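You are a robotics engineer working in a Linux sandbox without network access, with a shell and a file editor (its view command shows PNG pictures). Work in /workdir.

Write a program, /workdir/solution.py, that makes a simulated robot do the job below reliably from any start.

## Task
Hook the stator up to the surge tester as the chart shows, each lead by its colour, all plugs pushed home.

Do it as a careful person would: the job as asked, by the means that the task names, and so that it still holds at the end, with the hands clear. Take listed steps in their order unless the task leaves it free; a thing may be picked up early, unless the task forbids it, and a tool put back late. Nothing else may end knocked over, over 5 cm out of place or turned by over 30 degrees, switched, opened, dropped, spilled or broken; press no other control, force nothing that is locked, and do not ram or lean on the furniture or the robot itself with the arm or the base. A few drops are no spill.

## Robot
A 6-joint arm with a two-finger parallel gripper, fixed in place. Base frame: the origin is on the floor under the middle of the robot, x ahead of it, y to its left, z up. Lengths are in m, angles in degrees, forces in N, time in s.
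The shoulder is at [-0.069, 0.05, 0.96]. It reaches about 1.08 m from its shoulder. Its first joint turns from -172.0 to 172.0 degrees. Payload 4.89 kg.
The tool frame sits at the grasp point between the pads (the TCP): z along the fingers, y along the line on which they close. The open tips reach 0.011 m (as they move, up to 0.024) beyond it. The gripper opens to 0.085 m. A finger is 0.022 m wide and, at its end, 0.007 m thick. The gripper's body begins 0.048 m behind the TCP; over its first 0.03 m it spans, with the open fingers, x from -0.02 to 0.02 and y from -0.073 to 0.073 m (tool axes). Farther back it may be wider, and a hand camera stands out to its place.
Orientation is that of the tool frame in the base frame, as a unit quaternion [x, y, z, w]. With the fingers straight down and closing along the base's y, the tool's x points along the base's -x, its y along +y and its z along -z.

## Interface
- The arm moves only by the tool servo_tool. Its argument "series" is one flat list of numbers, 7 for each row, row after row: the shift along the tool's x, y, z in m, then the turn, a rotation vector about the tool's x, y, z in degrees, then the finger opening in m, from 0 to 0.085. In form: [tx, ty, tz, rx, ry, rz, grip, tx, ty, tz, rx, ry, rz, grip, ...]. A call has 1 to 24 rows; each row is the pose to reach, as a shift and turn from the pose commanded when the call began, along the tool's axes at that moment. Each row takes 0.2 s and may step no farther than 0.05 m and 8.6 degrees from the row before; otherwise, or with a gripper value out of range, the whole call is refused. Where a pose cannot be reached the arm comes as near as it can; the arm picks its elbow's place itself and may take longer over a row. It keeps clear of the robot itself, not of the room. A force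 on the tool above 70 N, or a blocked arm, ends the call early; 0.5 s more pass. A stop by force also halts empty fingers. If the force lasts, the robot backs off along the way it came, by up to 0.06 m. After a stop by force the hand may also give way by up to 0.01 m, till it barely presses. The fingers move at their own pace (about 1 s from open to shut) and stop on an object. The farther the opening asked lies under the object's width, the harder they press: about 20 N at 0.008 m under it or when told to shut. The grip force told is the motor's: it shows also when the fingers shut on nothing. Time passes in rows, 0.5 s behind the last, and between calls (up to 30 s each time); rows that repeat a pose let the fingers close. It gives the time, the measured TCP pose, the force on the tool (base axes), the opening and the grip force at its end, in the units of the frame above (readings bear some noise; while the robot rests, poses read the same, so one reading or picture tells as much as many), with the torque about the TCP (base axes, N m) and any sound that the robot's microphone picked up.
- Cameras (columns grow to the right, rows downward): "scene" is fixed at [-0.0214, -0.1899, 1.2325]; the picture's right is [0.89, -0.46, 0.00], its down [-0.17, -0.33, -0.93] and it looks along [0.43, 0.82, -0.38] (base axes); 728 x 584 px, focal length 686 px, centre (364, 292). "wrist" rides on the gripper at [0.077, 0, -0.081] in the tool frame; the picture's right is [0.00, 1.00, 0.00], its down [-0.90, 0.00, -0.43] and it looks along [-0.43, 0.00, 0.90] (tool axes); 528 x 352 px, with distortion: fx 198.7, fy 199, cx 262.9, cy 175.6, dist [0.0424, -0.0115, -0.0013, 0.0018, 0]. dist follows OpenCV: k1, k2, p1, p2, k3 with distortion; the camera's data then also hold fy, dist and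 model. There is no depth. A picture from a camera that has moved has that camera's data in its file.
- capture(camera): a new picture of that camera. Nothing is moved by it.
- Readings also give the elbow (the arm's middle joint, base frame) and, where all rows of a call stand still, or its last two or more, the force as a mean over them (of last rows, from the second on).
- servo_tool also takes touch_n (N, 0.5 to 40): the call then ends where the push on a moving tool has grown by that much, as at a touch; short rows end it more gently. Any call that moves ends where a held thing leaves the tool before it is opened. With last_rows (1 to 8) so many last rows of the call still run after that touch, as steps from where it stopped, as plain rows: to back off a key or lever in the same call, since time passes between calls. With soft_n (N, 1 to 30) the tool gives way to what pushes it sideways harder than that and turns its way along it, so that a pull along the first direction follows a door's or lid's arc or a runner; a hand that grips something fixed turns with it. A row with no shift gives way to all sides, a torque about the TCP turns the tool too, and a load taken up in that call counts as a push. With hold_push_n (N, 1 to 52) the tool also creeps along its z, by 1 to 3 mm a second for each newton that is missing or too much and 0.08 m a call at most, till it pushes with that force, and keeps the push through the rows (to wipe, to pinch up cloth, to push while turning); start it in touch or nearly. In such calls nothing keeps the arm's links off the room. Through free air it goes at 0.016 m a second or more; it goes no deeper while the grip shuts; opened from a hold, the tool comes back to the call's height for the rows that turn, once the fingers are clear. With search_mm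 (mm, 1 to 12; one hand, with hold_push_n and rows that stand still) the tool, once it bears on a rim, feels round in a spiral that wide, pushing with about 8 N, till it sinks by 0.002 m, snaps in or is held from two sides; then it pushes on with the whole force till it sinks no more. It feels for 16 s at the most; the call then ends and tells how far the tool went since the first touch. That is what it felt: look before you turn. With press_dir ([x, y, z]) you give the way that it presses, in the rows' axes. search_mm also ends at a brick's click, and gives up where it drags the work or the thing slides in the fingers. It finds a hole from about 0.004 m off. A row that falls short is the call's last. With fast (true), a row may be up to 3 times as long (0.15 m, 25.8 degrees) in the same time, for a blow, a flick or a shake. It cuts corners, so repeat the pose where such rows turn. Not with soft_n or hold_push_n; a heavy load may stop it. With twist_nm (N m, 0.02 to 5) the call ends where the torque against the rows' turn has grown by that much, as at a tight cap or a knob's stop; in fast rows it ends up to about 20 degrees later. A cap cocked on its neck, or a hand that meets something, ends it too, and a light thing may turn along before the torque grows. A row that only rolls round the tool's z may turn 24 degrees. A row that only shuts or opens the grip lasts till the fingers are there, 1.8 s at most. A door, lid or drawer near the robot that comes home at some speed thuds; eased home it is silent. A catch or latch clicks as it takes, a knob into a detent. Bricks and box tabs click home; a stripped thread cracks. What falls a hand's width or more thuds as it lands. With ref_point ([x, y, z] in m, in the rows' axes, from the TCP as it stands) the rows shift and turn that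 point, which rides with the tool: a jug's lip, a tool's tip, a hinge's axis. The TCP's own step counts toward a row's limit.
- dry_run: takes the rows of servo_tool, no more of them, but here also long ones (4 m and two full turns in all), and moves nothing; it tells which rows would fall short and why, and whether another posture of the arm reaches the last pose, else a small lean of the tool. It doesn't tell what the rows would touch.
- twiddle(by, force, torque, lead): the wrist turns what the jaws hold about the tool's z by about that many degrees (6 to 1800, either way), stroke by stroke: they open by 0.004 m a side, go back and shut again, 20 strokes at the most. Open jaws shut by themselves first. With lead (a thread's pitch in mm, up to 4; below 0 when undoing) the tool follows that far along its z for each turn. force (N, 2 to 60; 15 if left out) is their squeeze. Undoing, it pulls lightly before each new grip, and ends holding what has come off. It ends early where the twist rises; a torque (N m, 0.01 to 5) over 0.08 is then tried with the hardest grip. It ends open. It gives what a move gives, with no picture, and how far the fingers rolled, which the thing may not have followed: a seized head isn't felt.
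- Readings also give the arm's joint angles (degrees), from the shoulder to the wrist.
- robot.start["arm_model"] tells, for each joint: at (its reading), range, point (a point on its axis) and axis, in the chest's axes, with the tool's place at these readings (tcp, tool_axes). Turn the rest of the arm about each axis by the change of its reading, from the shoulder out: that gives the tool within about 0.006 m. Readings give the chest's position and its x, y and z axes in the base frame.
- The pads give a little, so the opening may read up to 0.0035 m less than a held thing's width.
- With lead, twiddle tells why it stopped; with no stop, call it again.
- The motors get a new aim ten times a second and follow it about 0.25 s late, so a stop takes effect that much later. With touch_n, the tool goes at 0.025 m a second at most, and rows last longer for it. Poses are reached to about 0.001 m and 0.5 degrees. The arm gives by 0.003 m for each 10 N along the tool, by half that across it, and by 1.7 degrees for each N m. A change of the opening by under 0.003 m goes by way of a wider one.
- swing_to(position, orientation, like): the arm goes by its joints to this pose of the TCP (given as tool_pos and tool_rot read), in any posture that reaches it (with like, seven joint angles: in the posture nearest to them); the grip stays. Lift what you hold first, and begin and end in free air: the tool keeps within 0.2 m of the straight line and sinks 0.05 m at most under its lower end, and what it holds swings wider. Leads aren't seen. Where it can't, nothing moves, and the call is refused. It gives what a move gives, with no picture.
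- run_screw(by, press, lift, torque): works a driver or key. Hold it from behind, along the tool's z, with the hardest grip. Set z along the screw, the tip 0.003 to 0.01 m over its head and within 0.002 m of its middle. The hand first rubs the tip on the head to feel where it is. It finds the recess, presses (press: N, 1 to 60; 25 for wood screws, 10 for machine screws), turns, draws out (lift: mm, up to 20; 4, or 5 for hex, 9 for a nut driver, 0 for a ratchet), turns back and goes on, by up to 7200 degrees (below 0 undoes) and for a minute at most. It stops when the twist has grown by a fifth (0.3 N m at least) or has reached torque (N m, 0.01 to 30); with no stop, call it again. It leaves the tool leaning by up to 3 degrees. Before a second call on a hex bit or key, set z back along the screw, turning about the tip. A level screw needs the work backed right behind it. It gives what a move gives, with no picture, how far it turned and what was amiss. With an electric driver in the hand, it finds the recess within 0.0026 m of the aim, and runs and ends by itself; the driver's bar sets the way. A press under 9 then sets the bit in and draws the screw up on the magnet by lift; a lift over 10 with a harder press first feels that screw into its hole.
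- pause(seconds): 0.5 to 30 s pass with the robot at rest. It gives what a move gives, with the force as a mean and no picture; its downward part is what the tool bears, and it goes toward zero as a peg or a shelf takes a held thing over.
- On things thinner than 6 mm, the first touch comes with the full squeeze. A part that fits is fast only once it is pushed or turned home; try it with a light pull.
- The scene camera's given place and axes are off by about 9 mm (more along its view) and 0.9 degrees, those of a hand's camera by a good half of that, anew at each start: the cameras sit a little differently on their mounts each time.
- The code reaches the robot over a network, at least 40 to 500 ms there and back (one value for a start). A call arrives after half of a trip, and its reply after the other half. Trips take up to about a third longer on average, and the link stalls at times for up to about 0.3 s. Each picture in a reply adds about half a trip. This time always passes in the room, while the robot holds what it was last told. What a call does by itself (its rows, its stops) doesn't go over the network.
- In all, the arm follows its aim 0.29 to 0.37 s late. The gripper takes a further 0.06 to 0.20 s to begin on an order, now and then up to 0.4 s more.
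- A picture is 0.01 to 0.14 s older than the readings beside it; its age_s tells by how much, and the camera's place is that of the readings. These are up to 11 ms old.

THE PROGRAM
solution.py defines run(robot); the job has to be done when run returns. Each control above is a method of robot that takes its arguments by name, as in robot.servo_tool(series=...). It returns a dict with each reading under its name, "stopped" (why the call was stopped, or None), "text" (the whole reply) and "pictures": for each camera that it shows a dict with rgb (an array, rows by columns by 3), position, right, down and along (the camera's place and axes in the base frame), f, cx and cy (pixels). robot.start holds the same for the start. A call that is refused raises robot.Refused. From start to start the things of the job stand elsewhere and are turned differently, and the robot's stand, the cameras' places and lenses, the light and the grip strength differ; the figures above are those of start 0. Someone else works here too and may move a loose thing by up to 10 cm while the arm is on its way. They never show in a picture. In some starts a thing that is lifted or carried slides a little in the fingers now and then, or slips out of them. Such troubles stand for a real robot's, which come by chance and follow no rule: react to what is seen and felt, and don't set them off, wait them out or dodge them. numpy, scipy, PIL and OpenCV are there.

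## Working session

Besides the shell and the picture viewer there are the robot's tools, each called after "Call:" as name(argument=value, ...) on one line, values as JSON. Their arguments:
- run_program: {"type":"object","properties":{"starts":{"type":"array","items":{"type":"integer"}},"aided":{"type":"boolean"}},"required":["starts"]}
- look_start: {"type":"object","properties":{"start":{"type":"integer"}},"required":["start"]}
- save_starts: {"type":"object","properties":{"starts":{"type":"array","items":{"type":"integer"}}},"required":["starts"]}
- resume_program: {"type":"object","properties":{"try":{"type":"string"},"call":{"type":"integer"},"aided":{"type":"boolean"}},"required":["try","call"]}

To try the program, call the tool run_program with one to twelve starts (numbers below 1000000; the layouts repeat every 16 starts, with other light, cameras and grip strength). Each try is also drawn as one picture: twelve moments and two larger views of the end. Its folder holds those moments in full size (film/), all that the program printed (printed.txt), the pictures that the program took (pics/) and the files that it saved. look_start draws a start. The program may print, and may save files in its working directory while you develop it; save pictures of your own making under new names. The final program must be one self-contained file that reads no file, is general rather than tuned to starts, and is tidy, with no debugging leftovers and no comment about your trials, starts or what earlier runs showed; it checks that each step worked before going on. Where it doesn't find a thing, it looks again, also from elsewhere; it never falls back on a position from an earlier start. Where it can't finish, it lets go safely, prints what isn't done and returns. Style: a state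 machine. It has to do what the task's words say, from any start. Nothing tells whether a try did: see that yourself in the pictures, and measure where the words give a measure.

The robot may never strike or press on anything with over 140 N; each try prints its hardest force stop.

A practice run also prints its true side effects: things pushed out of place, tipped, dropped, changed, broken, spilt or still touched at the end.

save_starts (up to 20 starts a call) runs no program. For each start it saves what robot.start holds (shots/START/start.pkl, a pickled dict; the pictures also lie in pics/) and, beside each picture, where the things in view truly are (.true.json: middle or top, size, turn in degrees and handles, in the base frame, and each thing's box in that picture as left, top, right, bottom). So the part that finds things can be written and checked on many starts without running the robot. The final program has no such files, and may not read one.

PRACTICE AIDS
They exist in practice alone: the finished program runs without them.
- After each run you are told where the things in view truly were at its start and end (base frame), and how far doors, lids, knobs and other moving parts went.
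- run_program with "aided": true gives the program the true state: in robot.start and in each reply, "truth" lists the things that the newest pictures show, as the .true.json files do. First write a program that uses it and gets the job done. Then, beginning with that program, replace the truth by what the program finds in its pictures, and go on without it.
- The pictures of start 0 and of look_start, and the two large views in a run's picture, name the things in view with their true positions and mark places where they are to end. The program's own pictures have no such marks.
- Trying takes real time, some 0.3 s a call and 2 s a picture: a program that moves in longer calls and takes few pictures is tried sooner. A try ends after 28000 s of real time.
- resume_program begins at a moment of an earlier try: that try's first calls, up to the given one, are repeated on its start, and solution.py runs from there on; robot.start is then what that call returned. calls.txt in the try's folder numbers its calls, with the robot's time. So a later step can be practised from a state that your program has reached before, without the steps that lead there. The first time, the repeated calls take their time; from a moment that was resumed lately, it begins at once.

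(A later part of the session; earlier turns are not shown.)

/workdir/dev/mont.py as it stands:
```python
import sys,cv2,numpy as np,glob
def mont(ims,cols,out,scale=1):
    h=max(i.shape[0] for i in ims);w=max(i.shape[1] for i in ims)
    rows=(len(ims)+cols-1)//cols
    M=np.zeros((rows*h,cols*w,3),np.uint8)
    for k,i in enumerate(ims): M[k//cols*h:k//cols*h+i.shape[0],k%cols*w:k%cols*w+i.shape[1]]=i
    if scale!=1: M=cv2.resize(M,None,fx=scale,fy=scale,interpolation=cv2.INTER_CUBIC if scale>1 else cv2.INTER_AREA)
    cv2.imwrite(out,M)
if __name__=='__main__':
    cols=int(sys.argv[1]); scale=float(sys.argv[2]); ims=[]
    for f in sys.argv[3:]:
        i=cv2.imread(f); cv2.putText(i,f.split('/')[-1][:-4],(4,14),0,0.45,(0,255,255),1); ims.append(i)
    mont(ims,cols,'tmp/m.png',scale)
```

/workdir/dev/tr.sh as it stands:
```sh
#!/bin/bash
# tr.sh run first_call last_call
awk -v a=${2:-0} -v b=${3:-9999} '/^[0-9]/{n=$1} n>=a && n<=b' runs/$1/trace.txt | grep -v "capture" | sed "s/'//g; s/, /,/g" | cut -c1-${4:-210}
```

```bash
cd /workdir && dev/tr.sh 021_start50 145 225 170
```

```text
145 t288.9 r5  p[0.3893,0.2846,0.861] F[0.4,0.1,0.2] w0.0223 g0.0 
# ===== choose V yellow cpu17
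# ===== inspect SENSE black cpu17
146 t289.9 r1  p[0.3879,0.2862,0.9001] F[-0.6,-0.9,0.3] w0.0223 g0.0 
147 t294.1 r17  p[0.3041,0.7097,0.9003] F[0.1,0.7,0.7] w0.0307 g0.1 
148 t297.9 r2 {touch_n: 8} p[0.3033,0.7086,0.8231] F[-0.7,0.0,-0.9] w0.0307 g0.1 
# loose_plugs -> [black@[0.3778,0.7207,0.7465] y74.4 p0.0 c17]
# replace_plug -> black@[0.3778,0.7207,0.7465] y74.4 p0.0 c17
# ===== inspect SENSE black cpu17
150 t299.5 r2  p[0.3039,0.7082,0.9001] F[0.5,-0.9,-0.1] w0.0307 g0.1 
151 t304.6 r22  p[0.3257,0.7559,0.8983] F[0.4,0.7,-0.5] w0.0307 g0.0 
152 t305.6 r1  p[0.3267,0.758,0.8985] F[0.0,0.7,-0.3] w0.0307 g0.0 
153 t309.3 r2 {touch_n: 8} p[0.3258,0.7577,0.8235] F[-0.5,0.3,0.9] w0.0307 g0.0 
# loose_plugs -> [black@[0.378,0.7193,0.7465] y74.4 p-0.0 c17]
# replace_plug -> black@[0.378,0.7193,0.7465] y74.4 p-0.0 c17
# grasp -> pinch P[0.3754,0.7098,0.7668] y74 t20 w17 cr4.21
# ===== grasp SENSE black cpu17
155 t310.9 r2  p[0.3252,0.7568,0.9002] F[-0.4,-0.5,0.7] w0.0307 g0.0 
156 t312.4 r4  p[0.3783,0.7103,0.901] F[-0.5,-0.2,0.8] w0.0175 g0.1 
157 t316.5 r3 {touch_n: 8} p[0.3765,0.7098,0.8164] F[-0.4,0.0,0.3] w0.0175 g0.0 
# grasp -> pinch P[0.3762,0.7103,0.7668] y74 t20 w17 cr3.73
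159 t318.6 r2 {touch_n: 4} p[0.3771,0.7108,0.7894] F[0.8,-0.2,-0.2] w0.0175 g0.0 
160 t319.5 r1 {touch_n: 4} p[0.378,0.7092,0.7892] F[-0.2,0.0,-0.2] w0.0175 g0.1 
161 t320.4 r1 {touch_n: 4} p[0.3772,0.7098,0.7893] F[0.1,-0.5,-0.3] w0.0175 g0.0 
162 t322.0 r4 {touch_n: 3} p[0.3773,0.7097,0.7777] F[-1.1,-1.1,0.5] w0.0175 g0.0 {stopped: stopped in row 4: the force on the tool changed by as much a}
163 t322.9 r1  p[0.3769,0.7099,0.7786] F[0.4,-0.2,0.3] w0.0175 g0.2 
# touch_down -> 0.0107
164 t324.2 r3  p[0.3769,0.7099,0.7787] F[0.0,0.4,-0.1] w0.0175 g0.1 
165 t325.8 r4  p[0.3772,0.7098,0.8411] F[-0.3,-0.3,-0.1] w0.0175 g0.0 
# ===== tow SENSE black cpu18
166 t326.9 r2  p[0.3779,0.7107,0.8995] F[-0.3,-0.4,-0.5] w0.0175 g0.0 
167 t330.7 r15  p[0.3863,0.6672,0.9005] F[-0.6,0.3,-0.3] w0.0853 g0.0 
168 t332.0 r1 {touch_n: 8} p[0.3862,0.6672,0.887] F[0.1,-0.5,0.0] w0.0853 g0.0 
# loose_plugs -> [black@[0.3781,0.7193,0.7465] y73.8 p-0.0 c67]
# replace_plug -> black@[0.3781,0.7193,0.7465] y73.8 p-0.0 c67
# cable_pinch -> pinch P[0.3423,0.6027,0.766] y72 t10 w21 cr0.07
# free_spot -> black@[0.3985,0.6821,0.7465] y73.8 p0.0
170 t334.1 r1  p[0.3862,0.6671,0.9005] F[-0.1,0.7,-0.9] w0.0853 g0.0 
171 t337.4 r13  p[0.3441,0.6031,0.9] F[0.7,0.8,0.2] w0.0214 g0.1 
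172 t341.5 r3 {touch_n: 8} p[0.3421,0.6024,0.8156] F[0.3,0.6,0.1] w0.0214 g0.2 
173 t343.3 r2 {touch_n: 4} p[0.343,0.6029,0.7884] F[0.5,-0.6,0.4] w0.0214 g0.0 
174 t344.9 r4 {touch_n: 3} p[0.3437,0.6028,0.7721] F[-0.2,-0.7,-0.3] w0.0214 g0.0 
175 t347.1 r8 {touch_n: 2} p[0.3438,0.6027,0.7656] F[0.5,0.5,1.3] w0.0214 g0.1 {stopped: stopped in row 8: the force on the tool changed by as much a}
176 t348.0 r1  p[0.3439,0.6024,0.7667] F[-0.1,0.1,0.2] w0.0214 g0.0 
# touch_down -> -0.0006
177 t349.9 r3  p[0.3439,0.6024,0.7667] F[0.1,0.2,-0.0] w0.0034 g36.4 
178 t353.0 r7 {touch_n: 5} p[0.3634,0.5652,0.7824] F[0.1,0.7,-0.1] w0.0034 g36.6 
179 t354.9 r6 {touch_n: 2.5} p[0.3638,0.5658,0.768] F[1.0,0.2,-0.4] w0.0034 g37.0 
180 t356.6 r3  p[0.3638,0.5658,0.768] F[-0.0,0.1,-0.1] w0.0213 g0.1 
181 t358.2 r4  p[0.3628,0.5655,0.839] F[-0.4,1.1,0.5] w0.0213 g0.1 
# replace_plug -> black@[0.3985,0.6821,0.7465] y73.8 p0.0
# ===== inspect SENSE black cpu19
182 t359.4 r2  p[0.3624,0.5668,0.9007] F[0.0,-0.5,0.7] w0.0213 g0.1 
183 t360.9 r4  p[0.3485,0.7184,0.8973] F[-1.0,0.1,0.4] w0.03 g0.1 
184 t364.6 r2 {touch_n: 8} p[0.3481,0.7195,0.8258] F[0.8,-0.3,-0.5] w0.03 g0.0 
# loose_plugs -> [black@[0.3797,0.6845,0.7465] y81.2 p-0.0 c17]
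# replace_plug -> black@[0.3797,0.6845,0.7465] y81.2 p-0.0 c17
# grasp -> pinch P[0.3782,0.6747,0.7668] y81 t20 w17 cr5.86
# ===== grasp SENSE black cpu19
186 t366.6 r4  p[0.3794,0.6745,0.8169] F[-1.1,0.4,0.6] w0.0171 g0.0 
# grasp -> pinch P[0.3792,0.6753,0.7668] y81 t20 w17 cr5.48
188 t368.7 r2 {touch_n: 4} p[0.3797,0.675,0.7888] F[0.6,-0.3,0.8] w0.0171 g0.2 
189 t369.6 r1 {touch_n: 4} p[0.3796,0.675,0.7889] F[0.3,0.4,0.4] w0.0171 g0.1 
190 t370.6 r1 {touch_n: 4} p[0.3811,0.6757,0.7889] F[0.3,-0.1,0.0] w0.0171 g0.1 
191 t372.1 r4 {touch_n: 3} p[0.3821,0.6752,0.7787] F[-0.1,0.4,1.5] w0.0171 g0.1 {stopped: stopped in row 4: the force on the tool changed by as much a}
192 t373.1 r1  p[0.382,0.6752,0.7796] F[-0.4,0.3,-0.7] w0.0171 g0.0 
# touch_down -> 0.0117
193 t374.4 r3  p[0.3821,0.6752,0.7797] F[0.0,0.2,0.0] w0.0171 g0.1 
194 t375.9 r4  p[0.3816,0.6744,0.8414] F[-0.3,0.7,0.6] w0.0171 g0.0 
# ===== tow SENSE black cpu19
195 t377.1 r2  p[0.3822,0.6738,0.8992] F[0.4,0.5,0.2] w0.0171 g0.2 
196 t380.8 r15  p[0.3936,0.6322,0.9008] F[0.1,0.2,0.2] w0.0846 g0.0 
197 t382.1 r1 {touch_n: 8} p[0.3941,0.6333,0.8866] F[0.0,0.3,0.3] w0.0846 g0.1 
# loose_plugs -> [black@[0.3794,0.6846,0.7465] y80.3 p-0.0 c67,black@[0.2693,0.4358,0.7465] y114.3 p0.0 c9,black@[0.2851,0.4012,0.7465] y287.0 p0.0 c67]
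# replace_plug -> black@[0.3794,0.6846,0.7465] y80.3 p-0.0 c67
# cable_pinch -> pinch P[0.3646,0.5934,0.766] y86 t10 w21 cr0.02
# free_spot -> black@[0.3861,0.7241,0.7465] y80.3 p0.0
199 t384.2 r1  p[0.394,0.6331,0.8998] F[-0.4,-0.6,-0.2] w0.0846 g0.1 
200 t387.9 r15  p[0.3668,0.5923,0.9003] F[0.3,0.5,-0.1] w0.0211 g0.0 
201 t392.0 r3 {touch_n: 8} p[0.3654,0.5925,0.8172] F[0.1,-0.2,-0.5] w0.0207 g0.1 
202 t393.9 r2 {touch_n: 4} p[0.3654,0.5926,0.7886] F[0.0,-0.1,0.7] w0.0207 g0.0 
203 t394.9 r1 {touch_n: 4} p[0.3657,0.5935,0.7887] F[0.0,1.1,0.2] w0.0207 g0.1 
204 t396.4 r4 {touch_n: 3} p[0.365,0.5939,0.771] F[-0.2,0.7,-0.4] w0.0207 g0.1 
205 t398.3 r8 {touch_n: 2} p[0.3654,0.5941,0.7657] F[-0.1,-0.1,0.1] w0.0207 g0.1 {stopped: stopped in row 7: the force on the tool changed by as much a}
206 t399.3 r1  p[0.3656,0.5939,0.7665] F[-0.5,-0.6,0.2] w0.0207 g0.2 
# touch_down -> -0.0005
207 t401.2 r3  p[0.3656,0.5939,0.7666] F[0.1,0.0,0.1] w0.0031 g37.5 
208 t404.1 r6 {touch_n: 5} p[0.3716,0.6322,0.7831] F[-1.2,0.0,0.3] w0.0031 g36.5 
209 t406.1 r6 {touch_n: 2.5} p[0.3721,0.6331,0.767] F[-0.1,0.0,0.8] w0.0031 g37.2 
210 t407.8 r3  p[0.3721,0.6331,0.7669] F[0.1,-0.2,0.0] w0.0211 g0.1 
211 t409.4 r4  p[0.3728,0.6324,0.839] F[-0.8,0.2,-0.5] w0.0211 g0.1 
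# replace_plug -> black@[0.3861,0.7241,0.7465] y80.3 p0.0
# ===== inspect SENSE black cpu20
212 t410.5 r2  p[0.372,0.6337,0.8995] F[-0.9,0.7,-0.2] w0.0211 g0.1 
213 t412.0 r4  p[0.3317,0.7542,0.9018] F[0.1,0.0,-0.5] w0.03 g0.0 
214 t415.9 r2 {touch_n: 8} p[0.332,0.7541,0.823] F[0.4,-0.3,0.1] w0.03 g0.1 
# loose_plugs -> [black@[0.3892,0.723,0.7465] y75.3 p0.0 c18]
# replace_plug -> black@[0.3892,0.723,0.7465] y75.3 p0.0 c18
# grasp -> pinch P[0.3867,0.7134,0.7668] y75 t20 w17 cr6.00
# ===== grasp SENSE black cpu21
216 t417.5 r2  p[0.3306,0.754,0.9024] F[0.0,-0.3,0.3] w0.03 g0.1 
217 t419.0 r4  p[0.389,0.7142,0.8997] F[0.7,-0.7,-0.5] w0.0172 g0.1 
218 t423.1 r3 {touch_n: 8} p[0.388,0.7115,0.8162] F[0.7,-0.3,-0.4] w0.0172 g0.0 
# grasp -> pinch P[0.3878,0.7141,0.7668] y74 t20 w17 cr5.82
220 t425.2 r2 {touch_n: 4} p[0.3892,0.7141,0.7888] F[0.1,0.1,-0.3] w0.0172 g0.0 
221 t426.7 r4 {touch_n: 3} p[0.3885,0.7142,0.7792] F[0.3,-0.5,0.6] w0.0172 g0.0 {stopped: stopped in row 4: the force on the tool changed by as much a}
222 t427.6 r1  p[0.3887,0.7153,0.7801] F[0.6,-0.2,-0.1] w0.0172 g0.2 
# touch_down -> 0.0122
223 t428.9 r3  p[0.3887,0.7153,0.7802] F[0.1,-0.0,-0.1] w0.0172 g0.1 
224 t430.3 r3  p[0.389,0.7154,0.8392] F[-0.7,0.6,-0.1] w0.0172 g0.0 
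# ===== tow SENSE black cpu21
225 t431.4 r2  p[0.389,0.715,0.8992] F[0.3,0.4,0.6] w0.0172 g0.1 
```

```bash
cd /workdir && dev/tr.sh 021_start50 476 504 230; echo ......; dev/tr.sh 021_start50 591 720 170 | grep '^#'; ls runs/021_start50
```

```text
476 t907.1 r2 {touch_n: 4} p[0.3005,0.3522,0.7883] F[0.1,0.0,0.4] w0.0181 g0.0 
477 t908.0 r1 {touch_n: 4} p[0.3001,0.3513,0.7893] F[0.5,0.2,0.3] w0.0181 g0.1 
478 t909.0 r1 {touch_n: 4} p[0.3006,0.3522,0.7883] F[-1.1,0.5,0.6] w0.0181 g0.1 
479 t910.5 r4 {touch_n: 3} p[0.3002,0.351,0.7705] F[0.5,-0.2,-0.2] w0.0181 g0.2 
480 t911.9 r8 {touch_n: 2} p[0.3004,0.3511,0.7693] F[0.5,-0.6,2.2] w0.0181 g0.1 {stopped: stopped in row 4: the force on the tool changed by as much a}
481 t912.8 r1  p[0.3005,0.3509,0.7705] F[-0.1,0.4,0.4] w0.0181 g0.1 
# touch_down -> 0.0023
482 t914.5 r3  p[0.3006,0.3509,0.7707] F[0.0,-0.2,0.7] w0.0134 g36.8 
# ===== carry FRAME green cpu37
# way_round -> [P[0.3225,0.4045,0.8868] y3 t31]
483 t920.9 r16 {touch_n: 4} p[0.323,0.4053,0.8879] F[0.0,-0.8,-0.8] w0.0126 g36.5 
# ===== sight_socket FRAME green cpu37
# is_in_place -> True
# ===== aim FRAME green cpu37
485 t924.2 r4 {touch_n: 4} p[0.3348,0.4043,0.8267] F[-0.6,0.5,-0.1] w0.0126 g36.9 
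# refit -> [hold[-0.3,0.0,25.6] y-0.0 t19.8,hold[-0.7,0.9,26.9] y4.4 t22.6,1.0]
# roll_at -> 0.0
487 t928.4 r8 {touch_n: 4} p[0.3908,0.407,0.8047] F[-0.8,-0.4,-0.3] w0.0126 g36.4 
488 t929.4 r1  p[0.3945,0.4071,0.8034] F[-0.1,0.0,-0.2] w0.0126 g37.2 
489 t930.3 r1  p[0.3936,0.4088,0.8043] F[-0.5,0.4,-0.2] w0.0126 g36.9 
490 t931.2 r1  p[0.3932,0.4078,0.8032] F[-0.5,0.8,-0.1] w0.0126 g36.3 
# ===== push_home FRAME green cpu37
491 t932.9 r7 {touch_n: 3} p[0.4003,0.4083,0.8027] F[0.7,2.4,-0.2] w0.0126 g36.5 {stopped: stopped in row 6: the force on the tool changed by as much a}
492 t944.7 r5 {hold_push_n: 9,search_mm: 5,press_dir: [-0.92,0.08,0.38]} p[0.4167,0.4085,0.8109] F[-6.3,1.5,1.4] w0.0002 g28.5 {stopped: stopped in row 5: it sank and bears again,or is held from t,the tool went since the first tou
493 t946.4 r5  p[0.4169,0.4085,0.811] F[-8.8,1.2,0.9] w0.0002 g28.5 
494 t948.1 r4  p[0.4172,0.4085,0.8111] F[-16.4,-1.8,2.5] w0.0002 g28.5 
495 t949.6 r4  p[0.4167,0.4085,0.8109] F[-3.9,0.6,-0.1] w0.0002 g26.9 
# press -> [False,hold[-0.7,0.9,26.9] y4.4 t22.6,hold[5.4,1.3,31.5] y5.6 t19.1]
# ===== back_off FRAME green cpu37
496 t952.7 r7 {touch_n: 14} p[0.3651,0.4065,0.8294] F[-0.3,0.0,-0.9] w0.0002 g28.4 
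# ===== lost FRAME green cpu37
497 t954.5 r3  p[0.3651,0.4065,0.8294] F[0.0,0.3,-0.2] w0.0223 g0.2 
498 t955.5 r1  p[0.3651,0.4066,0.8404] F[0.5,-0.1,0.6] w0.0223 g0.1 
# ===== scan FRAME green cpu37
499 t956.6 r2  p[0.366,0.4072,0.9] F[1.6,-0.3,-0.1] w0.0223 g0.0 
500 t958.4 r5  p[0.2528,0.2574,0.9591] F[-1.0,-0.4,-0.4] w0.0848 g0.1 
502 t960.7 r7  p[0.2862,0.4977,0.9573] F[0.1,0.1,-0.3] w0.0848 g0.0 
504 t962.8 r6  p[0.3253,0.7318,0.9592] F[0.1,0.2,0.0] w0.0848 g0.0 
......
# ===== choose C blue cpu43
# ===== check C blue cpu43
# is_in_place -> True
# fit_seated_plug -> [red,0.0001,1.0]
# judge -> [A,False]
# fit_seated_plug -> [yellow,-0.0001,1.0]
# judge -> [B,False]
# fit_seated_plug -> [blue,0.0006,1.0]
# judge -> [C,False]
# fit_seated_plug -> [black,-0.0017,0.3559]
# judge -> [SENSE,True]
# fit_seated_plug -> [green,0.0004,1.0]
# judge -> [EARTH,False]
# fit -> [stator,3,True,[0.4353,0.3694,0.7791,0.0468,-0.0008]]
# is_in_place -> True
# fit_seated_plug -> [red,-0.0004,1.0]
# judge -> [U,False]
# fit_seated_plug -> [yellow,-0.0009,0.8667]
# judge -> [V,False]
# fit_seated_plug -> [blue,-0.0002,1.0]
# judge -> [W,False]
# fit_seated_plug -> [black,0.0002,0.5763]
# judge -> [TH,False]
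# fit_seated_plug -> [green,0.0043,1.0]
# judge -> [FRAME,False]
# ===== scan C blue cpu43
# loose_plugs -> []
# loose_plugs -> []
# loose_plugs -> []
# loose_plugs -> [blue@[0.5185,0.0207,0.7465] y309.6 p0.0 c11,blue@[0.4864,0.0666,0.7465] y126.1 p0.0 c10]
# loose_plugs -> []
# clutter -> 280
# ===== fetch TH black cpu47
# cable_pinch -> None
# ===== scan TH black cpu47
# loose_plugs -> []
# loose_plugs -> [yellow@[0.419,0.6509,0.7465] y32.4 p0.0 c88]
# loose_plugs -> []
# loose_plugs -> []
# loose_plugs -> [black@[0.3811,0.6165,0.7465] y51.1 p0.0 c90]
# clutter -> 760
# ===== choose TH black cpu51
# ===== reseat TH black cpu51
# roll_at -> 0.0
# press -> [True,hold[-2.3,0.0,22.4] y0.0 t20.0,hold[-1.7,-0.5,22.6] y-0.3 t19.2]
# ===== release FRAME green cpu51
# ===== choose FRAME green cpu51
# ===== inspect SENSE black cpu51
# loose_plugs -> [black@[0.4204,0.649,0.7465] y41.0 p0.0 c29]
# replace_plug -> black@[0.4204,0.649,0.7465] y41.0 p0.0 c29
# ===== inspect SENSE black cpu51
# loose_plugs -> [black@[0.4215,0.649,0.7465] y39.9 p0.0 c20]
# replace_plug -> black@[0.4215,0.649,0.7465] y39.9 p0.0 c20
# grasp -> None
# ===== draw_out SENSE black cpu52
# loose_plugs -> [black@[0.4223,0.6493,0.7465] y42.3 p-0.0 c64,black@[0.3036,0.4393,0.7465] y306.8 p0.0 c64]
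# replace_plug -> black@[0.4223,0.6493,0.7465] y42.3 p-0.0 c64
# hook -> pinch P[0.385,0.6052,0.7668] y319 t25 w0 cr0.00
# touch_down -> -0.0009
# ===== inspect SENSE black cpu53
# loose_plugs -> []
# loose_plugs -> [black@[0.4161,0.6548,0.7465] y32.8 p0.0 c62,black@[0.2573,0.4856,0.7465] y120.7 p-0.0 c32,black@[0.2627,0.4769,0.7465] y300.4 p-0.0 c52]
# replace_plug -> black@[0.4161,0.6548,0.7465] y32.8 p0.0 c62
# ===== inspect SENSE black cpu54
# loose_plugs -> []
# ===== scan SENSE black cpu54
# loose_plugs -> []
# loose_plugs -> [yellow@[0.3606,0.6046,0.7465] y51.6 p-0.0 c73]
# loose_plugs -> []
# loose_plugs -> []
# loose_plugs -> [black@[0.4172,0.6537,0.7465] y39.7 p0.0 c84]
# clutter -> 392
# ===== choose SENSE black cpu57
# ===== inspect SENSE black cpu57
# loose_plugs -> []
# loose_plugs -> [black@[0.4167,0.6542,0.7465] y36.4 p0.0 c63,black@[0.2576,0.4853,0.7465] y121.5 p-0.0 c12]
# replace_plug -> black@[0.4167,0.6542,0.7465] y36.4 p0.0 c63
# ===== inspect SENSE black cpu58
# loose_plugs -> []
# ===== scan SENSE black cpu58
# loose_plugs -> []
# loose_plugs -> [yellow@[0.4155,0.6569,0.7465] y32.9 p-0.0 c8]
# loose_plugs -> []
# loose_plugs -> []
# loose_plugs -> [black@[0.4261,0.0376,0.7465] y285.0 p-0.0 c28]
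# clutter -> 757
# ===== choose SENSE black cpu62
# ===== inspect SENSE black cpu62
# loose_plugs -> []
# ===== postpone SENSE black cpu62
# ===== choose SENSE black cpu62
# ===== check SENSE black cpu62
# is_in_place -> True
# fit_seated_plug -> [red,0.0006,1.0]
# judge -> [A,False]
# fit_seated_plug -> [yellow,0.0002,1.0]
# judge -> [B,False]
# fit_seated_plug -> [blue,0.0008,1.0]
# judge -> [C,False]
# fit_seated_plug -> [black,-0.0016,0.375]
# judge -> [SENSE,True]
# fit_seated_plug -> [green,0.0005,1.0]
# judge -> [EARTH,False]
# is_in_place -> True
# fit_seated_plug -> [red,0.0001,1.0]
# judge -> [U,False]
# fit_seated_plug -> [yellow,-0.0009,0.8364]
# judge -> [V,False]
# fit_seated_plug -> [blue,-0.0,1.0]
# judge -> [W,False]
# fit_seated_plug -> [black,0.0003,0.6071]
# judge -> [TH,False]
# fit_seated_plug -> [green,-0.0004,1.0]
# judge -> [FRAME,False]
# ===== scan SENSE black cpu63
# loose_plugs -> []
# loose_plugs -> [yellow@[0.4157,0.6507,0.7465] y35.5 p-0.0 c85,yellow@[0.354,0.5968,0.7465] y233.5 p-0.0 c23]
# loose_plugs -> []
# loose_plugs -> []
# loose_plugs -> []
# clutter -> 927
# ===== fetch TH black cpu65
# cable_pinch -> pinch P[0.2784,0.5438,0.766] y33 t10 w14 cr0.00
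# touch_down -> -0.0003
# ===== scan TH black cpu66
# loose_plugs -> []
# loose_plugs -> []
# loose_plugs -> []
# loose_plugs -> [blue@[0.5138,0.0269,0.7465] y307.0 p-0.0 c10]
# loose_plugs -> [black@[0.4245,0.5767,0.7465] y72.4 p-0.0 c43]
# clutter -> 306
# ===== choose TH black cpu69
# ===== inspect SENSE black cpu69
calls.pkl
calls.txt
film
film.png
pics
printed.txt
solution.py
trace.txt
```

```bash
cd /workdir && cat dev/insp.py; dev/py dev/insp.py 021_start50:146:260 && echo ok
```

```text
from data import *
def views_at(run,ns):
    return [v for v in job_views('/workdir/runs/'+run) if v[0] in ns]
if __name__=='__main__':
    ims=[]
    for a in sys.argv[1:]:
        run,lo,hi=a.split(':')
        for n,st,v,P in views_at(run,range(int(lo),int(hi)+1)):
            s=LeadView(v,P); im=np.clip(v.rgb*130/np.median(v.rgb[s.open]),0,255)[...,::-1].astype(np.uint8).copy()
            im[cv2.morphologyEx(s.open.astype(np.uint8),cv2.MORPH_GRADIENT,disc(1))>0]=(255,0,255)
            cv2.putText(im,f'{run} {n} {st}',(4,14),0,0.5,(0,255,255),1); ims.append(im)
    mont(ims,min(3,len(ims)),'/workdir/tmp/m.png')
ok
```

View /workdir/tmp/m.png

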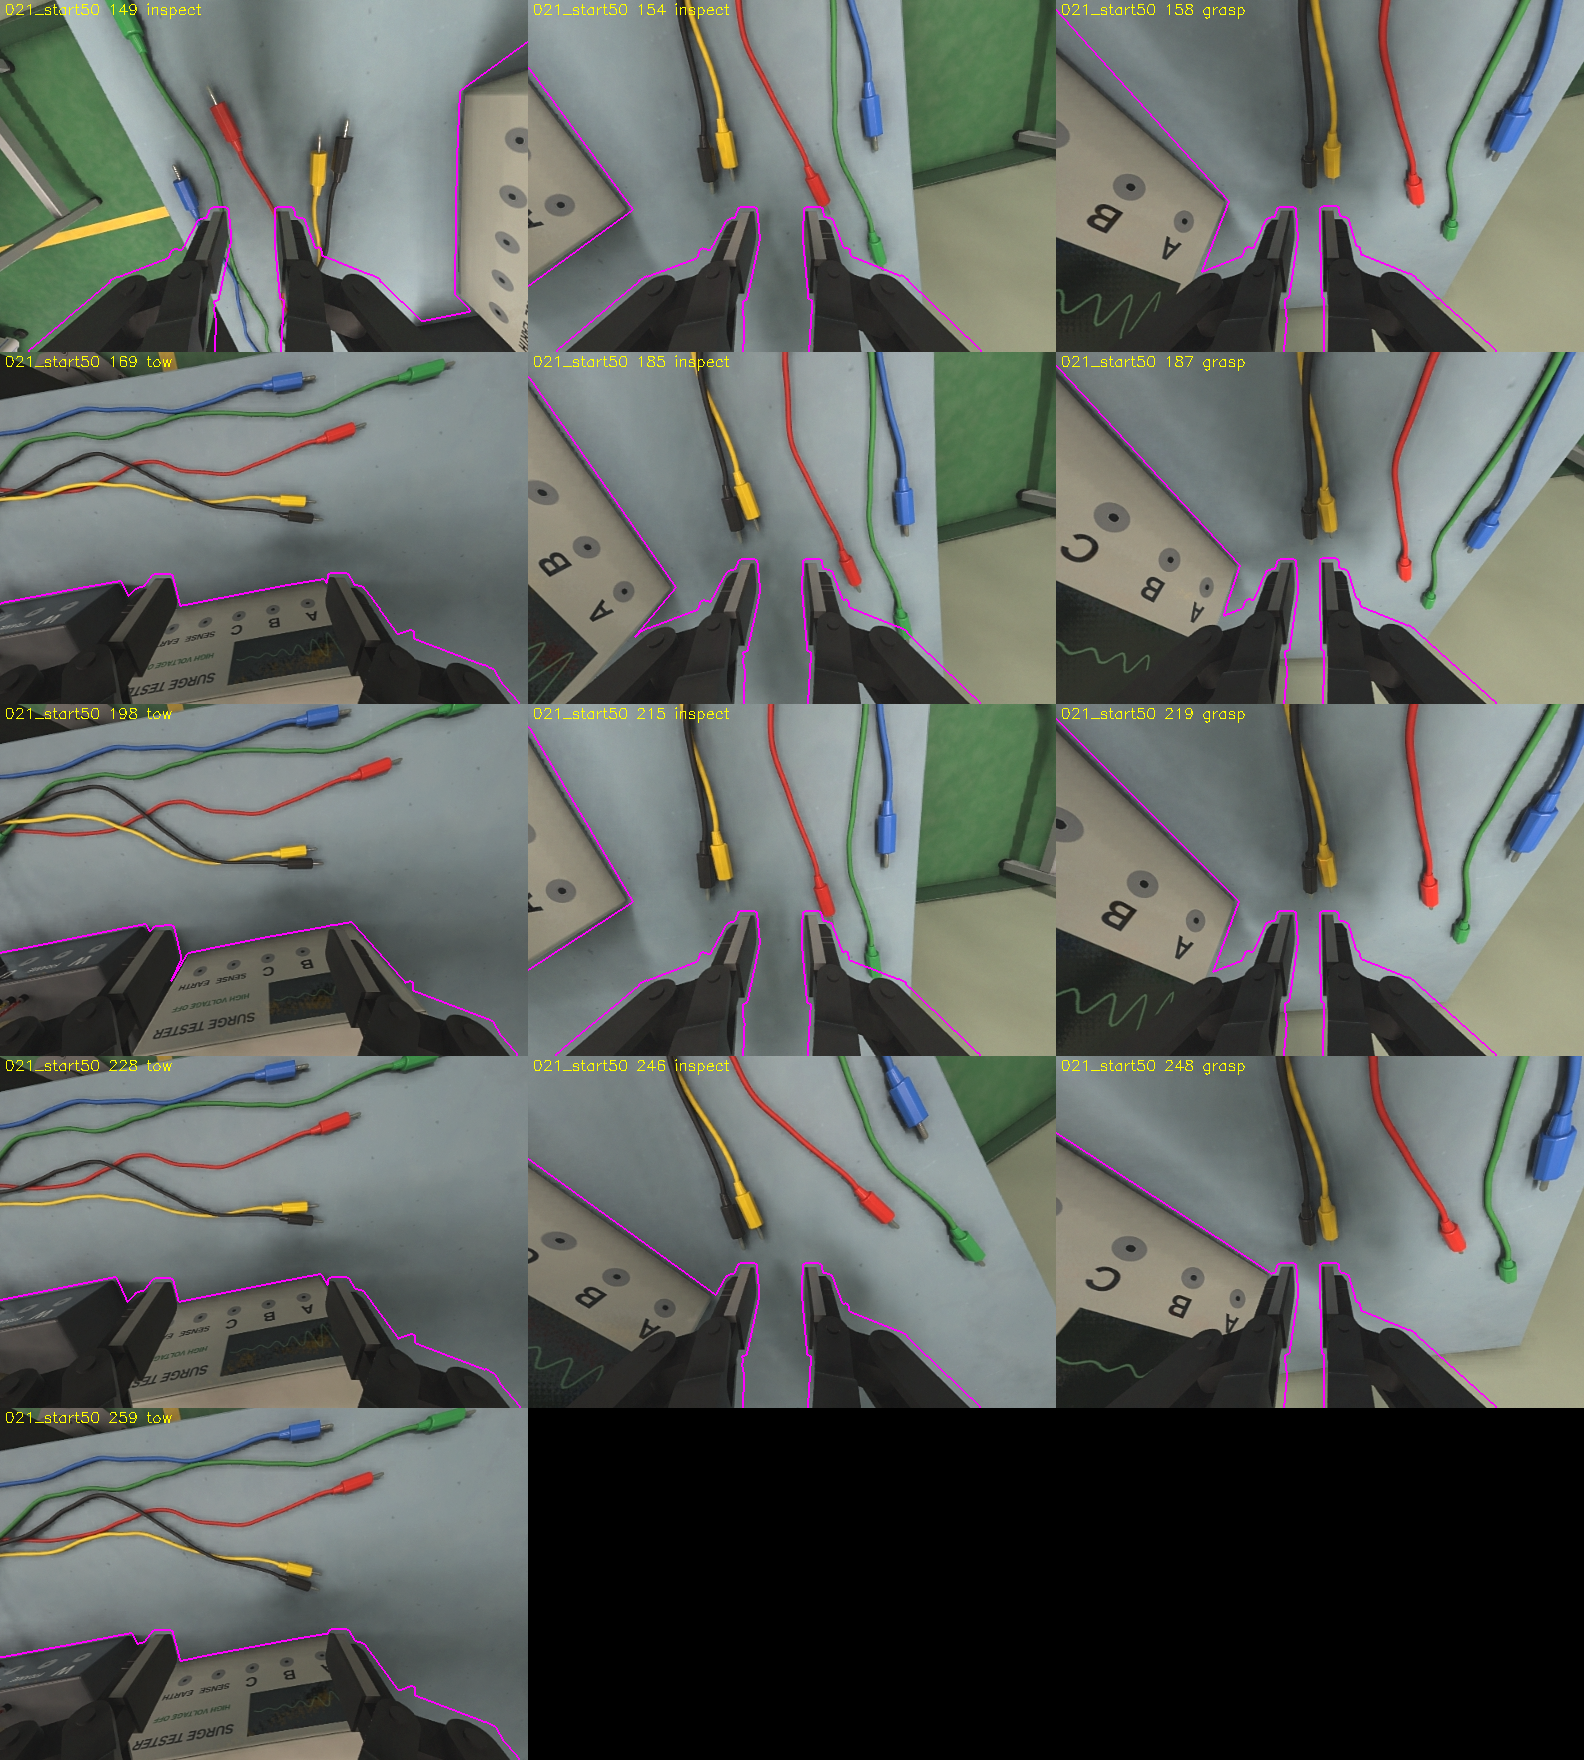

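```bash
cd /workdir && dev/py dev/insp.py 021_start50:592:690 && python3 -c "
import cv2; im=cv2.imread('/workdir/tmp/m.png'); print(im.shape)"
```

```text
(3168, 1584, 3)
```

```bash
cd /workdir && dev/py dev/insp.py 021_start50:598:602 021_start50:640:655 021_start50:663:673 && python3 -c "
import cv2; im=cv2.imread('/workdir/tmp/m.png'); print(im.shape)"
```

```text
(1056, 1584, 3)
```

View /workdir/tmp/m.png

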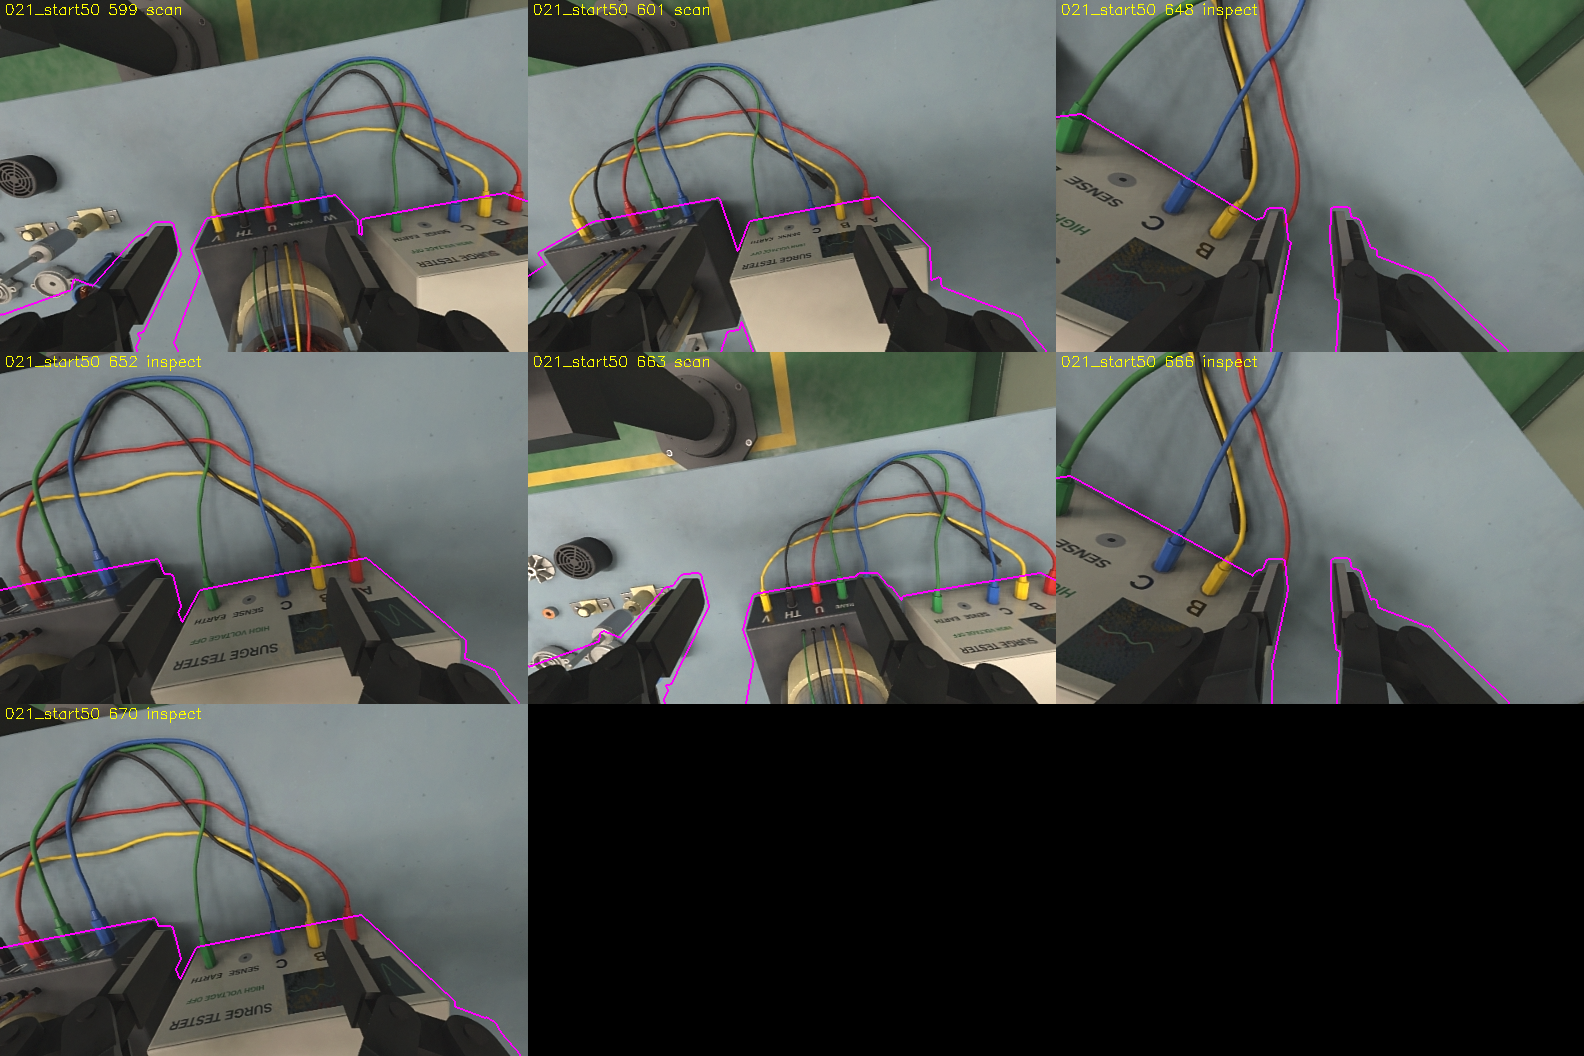

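```bash
cd /workdir && dev/tr.sh 021_start59 96 230 150 | grep '^#' | grep -v replace_plug; dev/py dev/insp.py 021_start59:97:98 021_start59:112:135 021_start59:150:162 021_start59:390:425
```

```text
# loose_plugs -> [red@[0.349,0.287,0.7465] y269.3 p0.0 c88,red@[0.4189,0.7817,0.7465] y55.7 p-0.0 c90]
# loose_plugs -> [yellow@[0.4888,0.3968,0.7465] y279.6 p0.0 c90,yellow@[0.3337,0.7766,0.7465] y133.8 p0.0 c28]
# loose_plugs -> [green@[0.3078,0.8595,0.7465] y95.7 p-0.0 c90,green@[0.391,0.3537,0.7465] y279.0 p-0.0 c82]
# loose_plugs -> [blue@[0.3387,0.9013,0.7465] y76.0 p-0.0 c18,blue@[0.3218,0.3929,0.7465] y268.7 p-0.0 c90]
# loose_plugs -> [black@[0.4887,0.2736,0.7465] y283.2 p-0.0 c90,black@[0.4442,0.7836,0.7465] y93.3 p-0.0 c90,black@[0.3847,0.0936,0.7465] y335.8 p0.0 
# clutter -> 633
# ===== choose   cpu17
# ===== inspect SENSE black cpu17
# loose_plugs -> [black@[0.4442,0.7831,0.7465] y93.6 p-0.0 c17]
# grasp -> None
# ===== draw_out SENSE black cpu18
# loose_plugs -> [black@[0.4441,0.7833,0.7465] y93.5 p-0.0 c67]
# hook -> pinch P[0.4534,0.731,0.7668] y9 t25 w0 cr0.06
# touch_down -> -0.0004
# ===== inspect SENSE black cpu18
# loose_plugs -> [black@[0.4293,0.7726,0.7465] y60.2 p-0.0 c16]
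# grasp -> pinch P[0.4244,0.764,0.7668] y60 t20 w17 cr5.77
# ===== grasp SENSE black cpu18
# grasp -> pinch P[0.4241,0.764,0.7668] y60 t20 w17 cr5.79
# touch_down -> 0.0124
# ===== tow SENSE black cpu18
# loose_plugs -> [black@[0.4293,0.7736,0.7465] y61.9 p0.0 c68]
# cable_pinch -> pinch P[0.4075,0.716,0.766] y86 t10 w14 cr0.00
# free_spot -> black@[0.381,0.8107,0.7465] y61.9 p0.0
# touch_down -> -0.0003
# ===== inspect SENSE black cpu19
# loose_plugs -> [black@[0.3962,0.8072,0.7465] y57.0 p0.0 c18,black@[0.362,0.7139,0.7465] y262.0 p0.0 c22]
# grasp -> pinch P[0.389,0.8005,0.7668] y41 t20 w30 cr2.79
# ===== grasp SENSE black cpu19
# grasp -> pinch P[0.3879,0.7999,0.7668] y41 t20 w30 cr3.00
# touch_down -> 0.011
# ===== tow SENSE black cpu20
# loose_plugs -> [black@[0.3964,0.8077,0.7465] y57.7 p0.0 c69]
# cable_pinch -> None
# free_spot -> black@[0.3786,0.8545,0.7465] y57.7 p0.0
# ===== draw_out SENSE black cpu20
# loose_plugs -> [black@[0.3965,0.8079,0.7465] y57.8 p0.0 c69]
# hook -> pinch P[0.3907,0.7858,0.7668] y343 t25 w0 cr0.08
# touch_down -> -0.0005
# ===== inspect SENSE black cpu21
# loose_plugs -> [black@[0.3834,0.8126,0.7465] y69.3 p0.0 c19]
# grasp -> pinch P[0.3779,0.8045,0.7668] y53 t20 w30 cr2.52
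# ===== grasp SENSE black cpu21
# grasp -> pinch P[0.3811,0.8044,0.7668] y73 t20 w17 cr2.94
# touch_down -> 0.0122
# ===== tow SENSE black cpu22
# loose_plugs -> [black@[0.3845,0.8143,0.7465] y72.2 p0.0 c50]
# cable_pinch -> None
# free_spot -> black@[0.3872,0.8554,0.7465] y72.2 p0.0
# ===== draw_out SENSE black cpu22
# loose_plugs -> [black@[0.3844,0.8142,0.7465] y72.2 p0.0 c30]
# hook -> pinch P[0.3834,0.7883,0.7668] y331 t25 w0 cr0.00
# touch_down -> -0.0005
# ===== inspect SENSE black cpu23
# loose_plugs -> [black@[0.3778,0.8157,0.7465] y75.7 p-0.0 c20]
# grasp -> pinch P[0.3754,0.8062,0.7668] y76 t20 w17 cr2.05
# ===== grasp SENSE black cpu23
# grasp -> pinch P[0.3755,0.8063,0.7668] y76 t20 w17 cr1.97
# touch_down -> 0.0114
# ===== tow SENSE black cpu23
# loose_plugs -> [black@[0.3779,0.8157,0.7465] y75.3 p0.0 c29]
# cable_pinch -> None
# free_spot -> black@[0.388,0.8544,0.7465] y75.3 p0.0
# ===== draw_out SENSE black cpu24
# loose_plugs -> []
# ===== scan SENSE black cpu24
```

View /workdir/tmp/m.png

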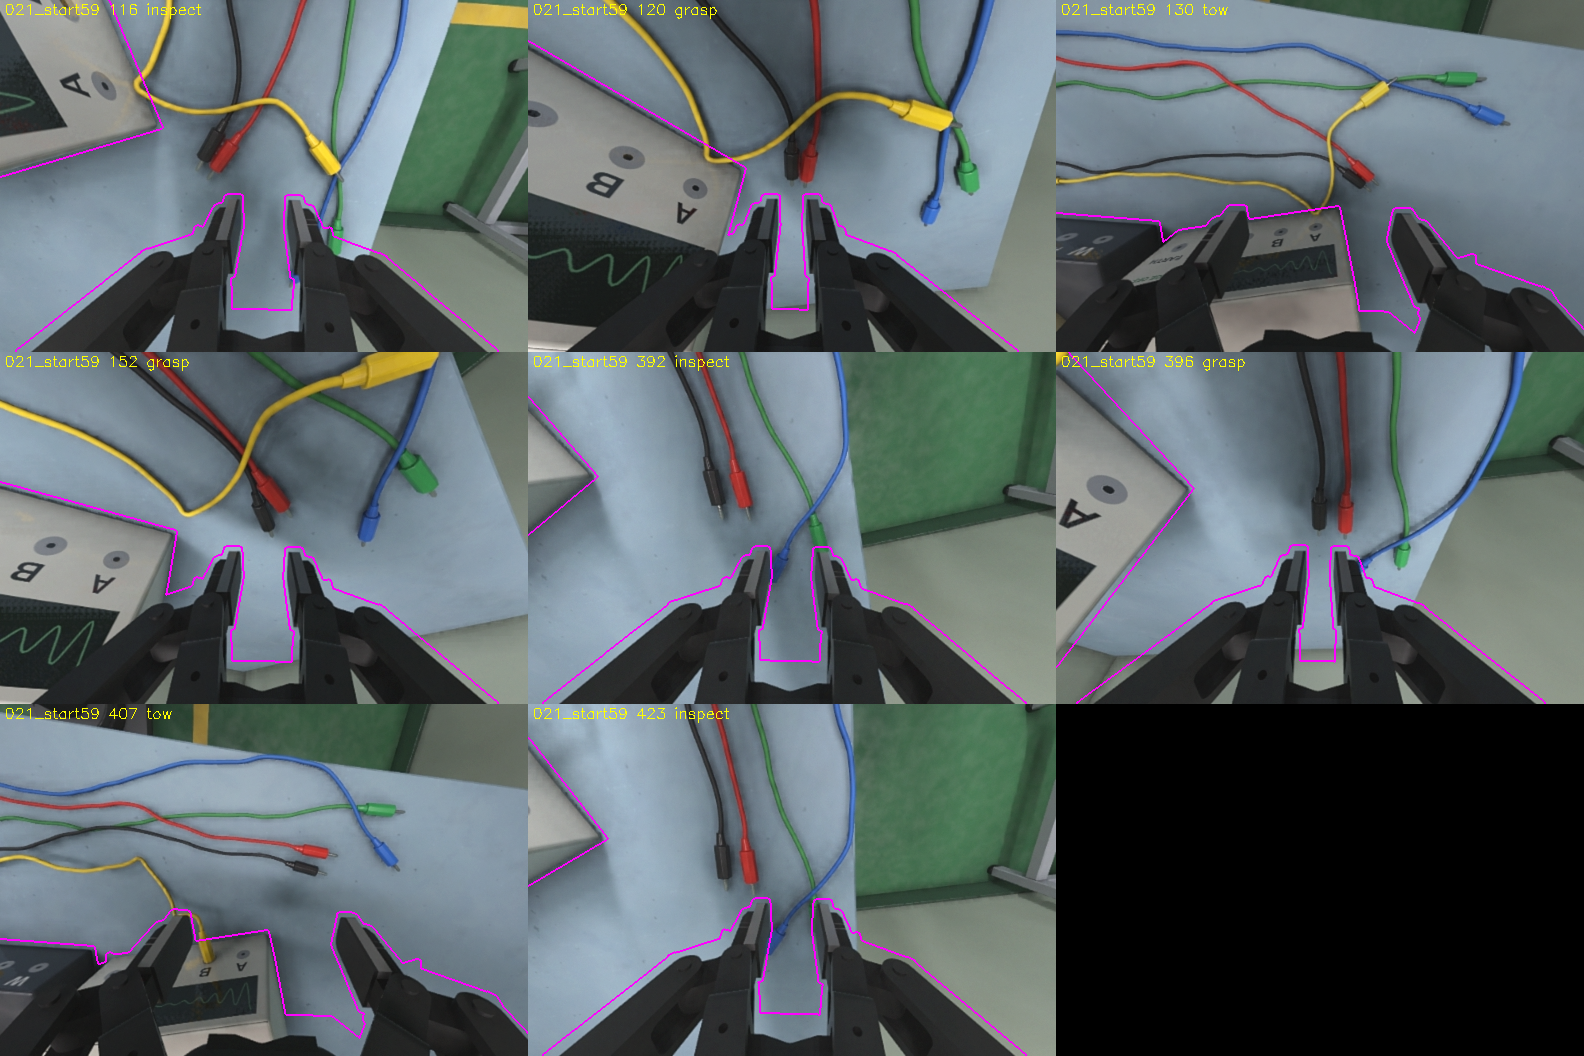

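```bash
cd /workdir && cat dev/offl.py dev/data.py; grep -h -A1 "^# grasp -> pinch" runs/02*/trace.txt >/dev/null; python3 - <<'E'
import re,glob
rows=[]
for f in sorted(glob.glob('runs/0[12]*/trace.txt')):
    if f<'runs/017': continue
    st=None;cr=None
    for l in open(f):
        if l.startswith('# ====='): st=l.split()[2]; 
        m=re.match(r'# grasp -> pinch.*cr([\d.]+)',l)
        if m: cr=float(m[1])
        m=re.match(r'# touch_down -> ([-\d.e]+)',l)
        if m and st=='grasp': rows.append((cr,float(m[1])))
import numpy as np
r=np.array(rows)
for lo,hi in ((0,.01),(.01,.3),(.3,1),(1,2),(2,3),(3,9)):
    h=r[(r[:,0]>=lo)&(r[:,0]<hi),1]*1000
    print(lo,hi,len(h),'<1.5:',(h<1.5).sum(),'<3.5:',((h>=1.5)&(h<3.5)).sum(),'<7:',((h>=3.5)&(h<7)).sum(),'>=7:',(h>=7).sum())
E
```

```text
import sys; sys.path.insert(0,'/workdir/dev')
from data import *
class FakeRobot:
    def __init__(s,start): s.start=pickle.load(open(f'/workdir/shots/{start}/start.pkl','rb'))
def job_at(run,k=0):
    st=int(run.split('start')[-1]); V=[v for v in job_views('/workdir/runs/'+run) if v[1]=='scan']; k%=len(V)//3; V=V[3*k:3*k+3]
    J=Job(FakeRobot(st))
    for p,q in zip(J.panels,V[0][3]): p.pose=q.pose
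    views=iter([v[2] for v in V]); J.look_from=lambda *a:next(views); J.scan(); return J
import sys,os,glob,json,pickle,re
sys.path.insert(0,'/workdir/dev')
from mont import mont
_src=''.join(open(f).read() for f in sorted(glob.glob('/workdir/src/p*.py')))
exec(compile(_src,'src','exec'),globals())
np.set_printoptions(precision=4,suppress=True,linewidth=170)
def calls(run):
    out=[];f=open(f'{run}/calls.pkl','rb')
    while True:
        try: out.append(pickle.load(f))
        except EOFError: return out
def new_panels():
    return [Panel('tester',(1.0,0.6,0.17),25,0.17,0.125),Panel('stator',(0.35,1.0,0.2),45,0.19,0.075,(0.012,0.19,0.09,0.185))]
def load_view(run,n,mount,C):
    p=json.load(open(f'{run}/pics/{n:03d}_wrist.json')); p['rgb']=cv2.imread(f'{run}/pics/{n:03d}_wrist.png')[...,::-1]
    d=[c[3] for c in C if c[0]<=n and c[1]!='keep' and 'tool_rot' in c[3]][-1]
    v=View(p,mount,opening=d['grip_width']); R=Rotation.from_quat(d['tool_rot']).as_matrix()
    v.tool=R,v.told_place-R@CAMERA_MOUNT; v.n=n
    return v
def survey(run):
    C=calls(run); mount,offset,poses,middle,yaw=[c[3] for c in C if c[1]=='keep' and c[2]=='cal'][-1][:5]
    P=new_panels()
    for p,q in zip(P,poses): p.pose=q
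    ns=[int(os.path.basename(f)[:3]) for f in sorted(glob.glob(f'{run}/pics/*_wrist.png'))]
    return P,[load_view(run,n,mount,C) for n in ns],yaw,C
def true_plugs(start):
    out=[]
    for cam in ('scene','wrist'):
        for t in json.load(open(f'/workdir/shots/{start}/pics/000_{cam}.true.json'))['things']:
            if 'plug' in t['name'] and not any(np.allclose(t['centre'],o[1]) for o in out): out.append((t['name'].split()[0],np.array(t['centre'])))
    return out
SURVEYS=sorted(glob.glob('/workdir/runs/011_start*')+['/workdir/runs/009_start%d'%s for s in (17,20,24)],key=lambda r:int(r.split('start')[-1])%16)
def job_views(run):
    """[(call number, state, view, panels)] of the pictures of a run"""
    C=calls(run); fs=sorted(f for f in glob.glob(f'{run}/pics/*_wrist.png') if not os.path.basename(f).startswith('000'))
    caps=[i for i,c in enumerate(C) if c[1]=='capture' and c[2].get('camera')=='wrist']; out=[]
    for i,f in zip(caps[-len(fs):],fs):
        J=[c[3] for c in C[:i] if c[1]=='keep' and c[2]=='job'][-1]; P=new_panels()
        for p,q in zip(P,J['poses']): p.pose=q
        p=json.load(open(f[:-4]+'.json')); p['rgb']=cv2.imread(f)[...,::-1]
        d=[c[3] for c in C[:i] if c[1]!='keep' and 'tool_rot' in c[3]][-1]
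        v=View(p,J['mount'],opening=d['grip_width']); R=Rotation.from_quat(d['tool_rot']).as_matrix()
        v.tool=R,v.told_place-R@CAMERA_MOUNT; v.file=f; out.append((C[i][0],J['state'],v,P))
    return out
def tile(seen,plug,half=(45,30),z=5):
    v=seen.view; c=np.round(v.project(plug.place)).astype(int); r0,c0=max(c[1]-half[0],0),max(c[0]-half[1],0)
    sl=np.s_[r0:r0+2*half[0],c0:c0+2*half[1]]
    a=np.clip(v.rgb[sl][...,::-1]*150/np.percentile(v.rgb[sl],80),0,255).astype(np.uint8)
    b=np.repeat((seen.cover[plug.colour][sl]*255).astype(np.uint8)[...,None],3,2); b[seen.hand[sl]]=(80,0,0)
    out=[]
    for im in (a,b):
        im=cv2.resize(im,None,fx=z,fy=z,interpolation=cv2.INTER_NEAREST)
        for piece in (PLUG_BODY,PLUG_BOOT,PLUG_PIN):
            px=(v.project(plug.carry(piece))-(c0,r0)+0.5)*z
            cv2.polylines(im,[cv2.convexHull(np.round(px).astype(np.int32))],True,(255,0,255),1)
        out.append(im)
    return np.vstack(out)
0 0.01 68 <1.5: 67 <3.5: 1 <7: 0 >=7: 0
0.01 0.3 45 <1.5: 45 <3.5: 0 <7: 0 >=7: 0
0.3 1 36 <1.5: 35 <3.5: 0 <7: 0 >=7: 1
1 2 15 <1.5: 8 <3.5: 2 <7: 2 >=7: 3
2 3 10 <1.5: 3 <3.5: 3 <7: 2 >=7: 2
3 9 21 <1.5: 1 <3.5: 5 <7: 2 >=7: 13
```

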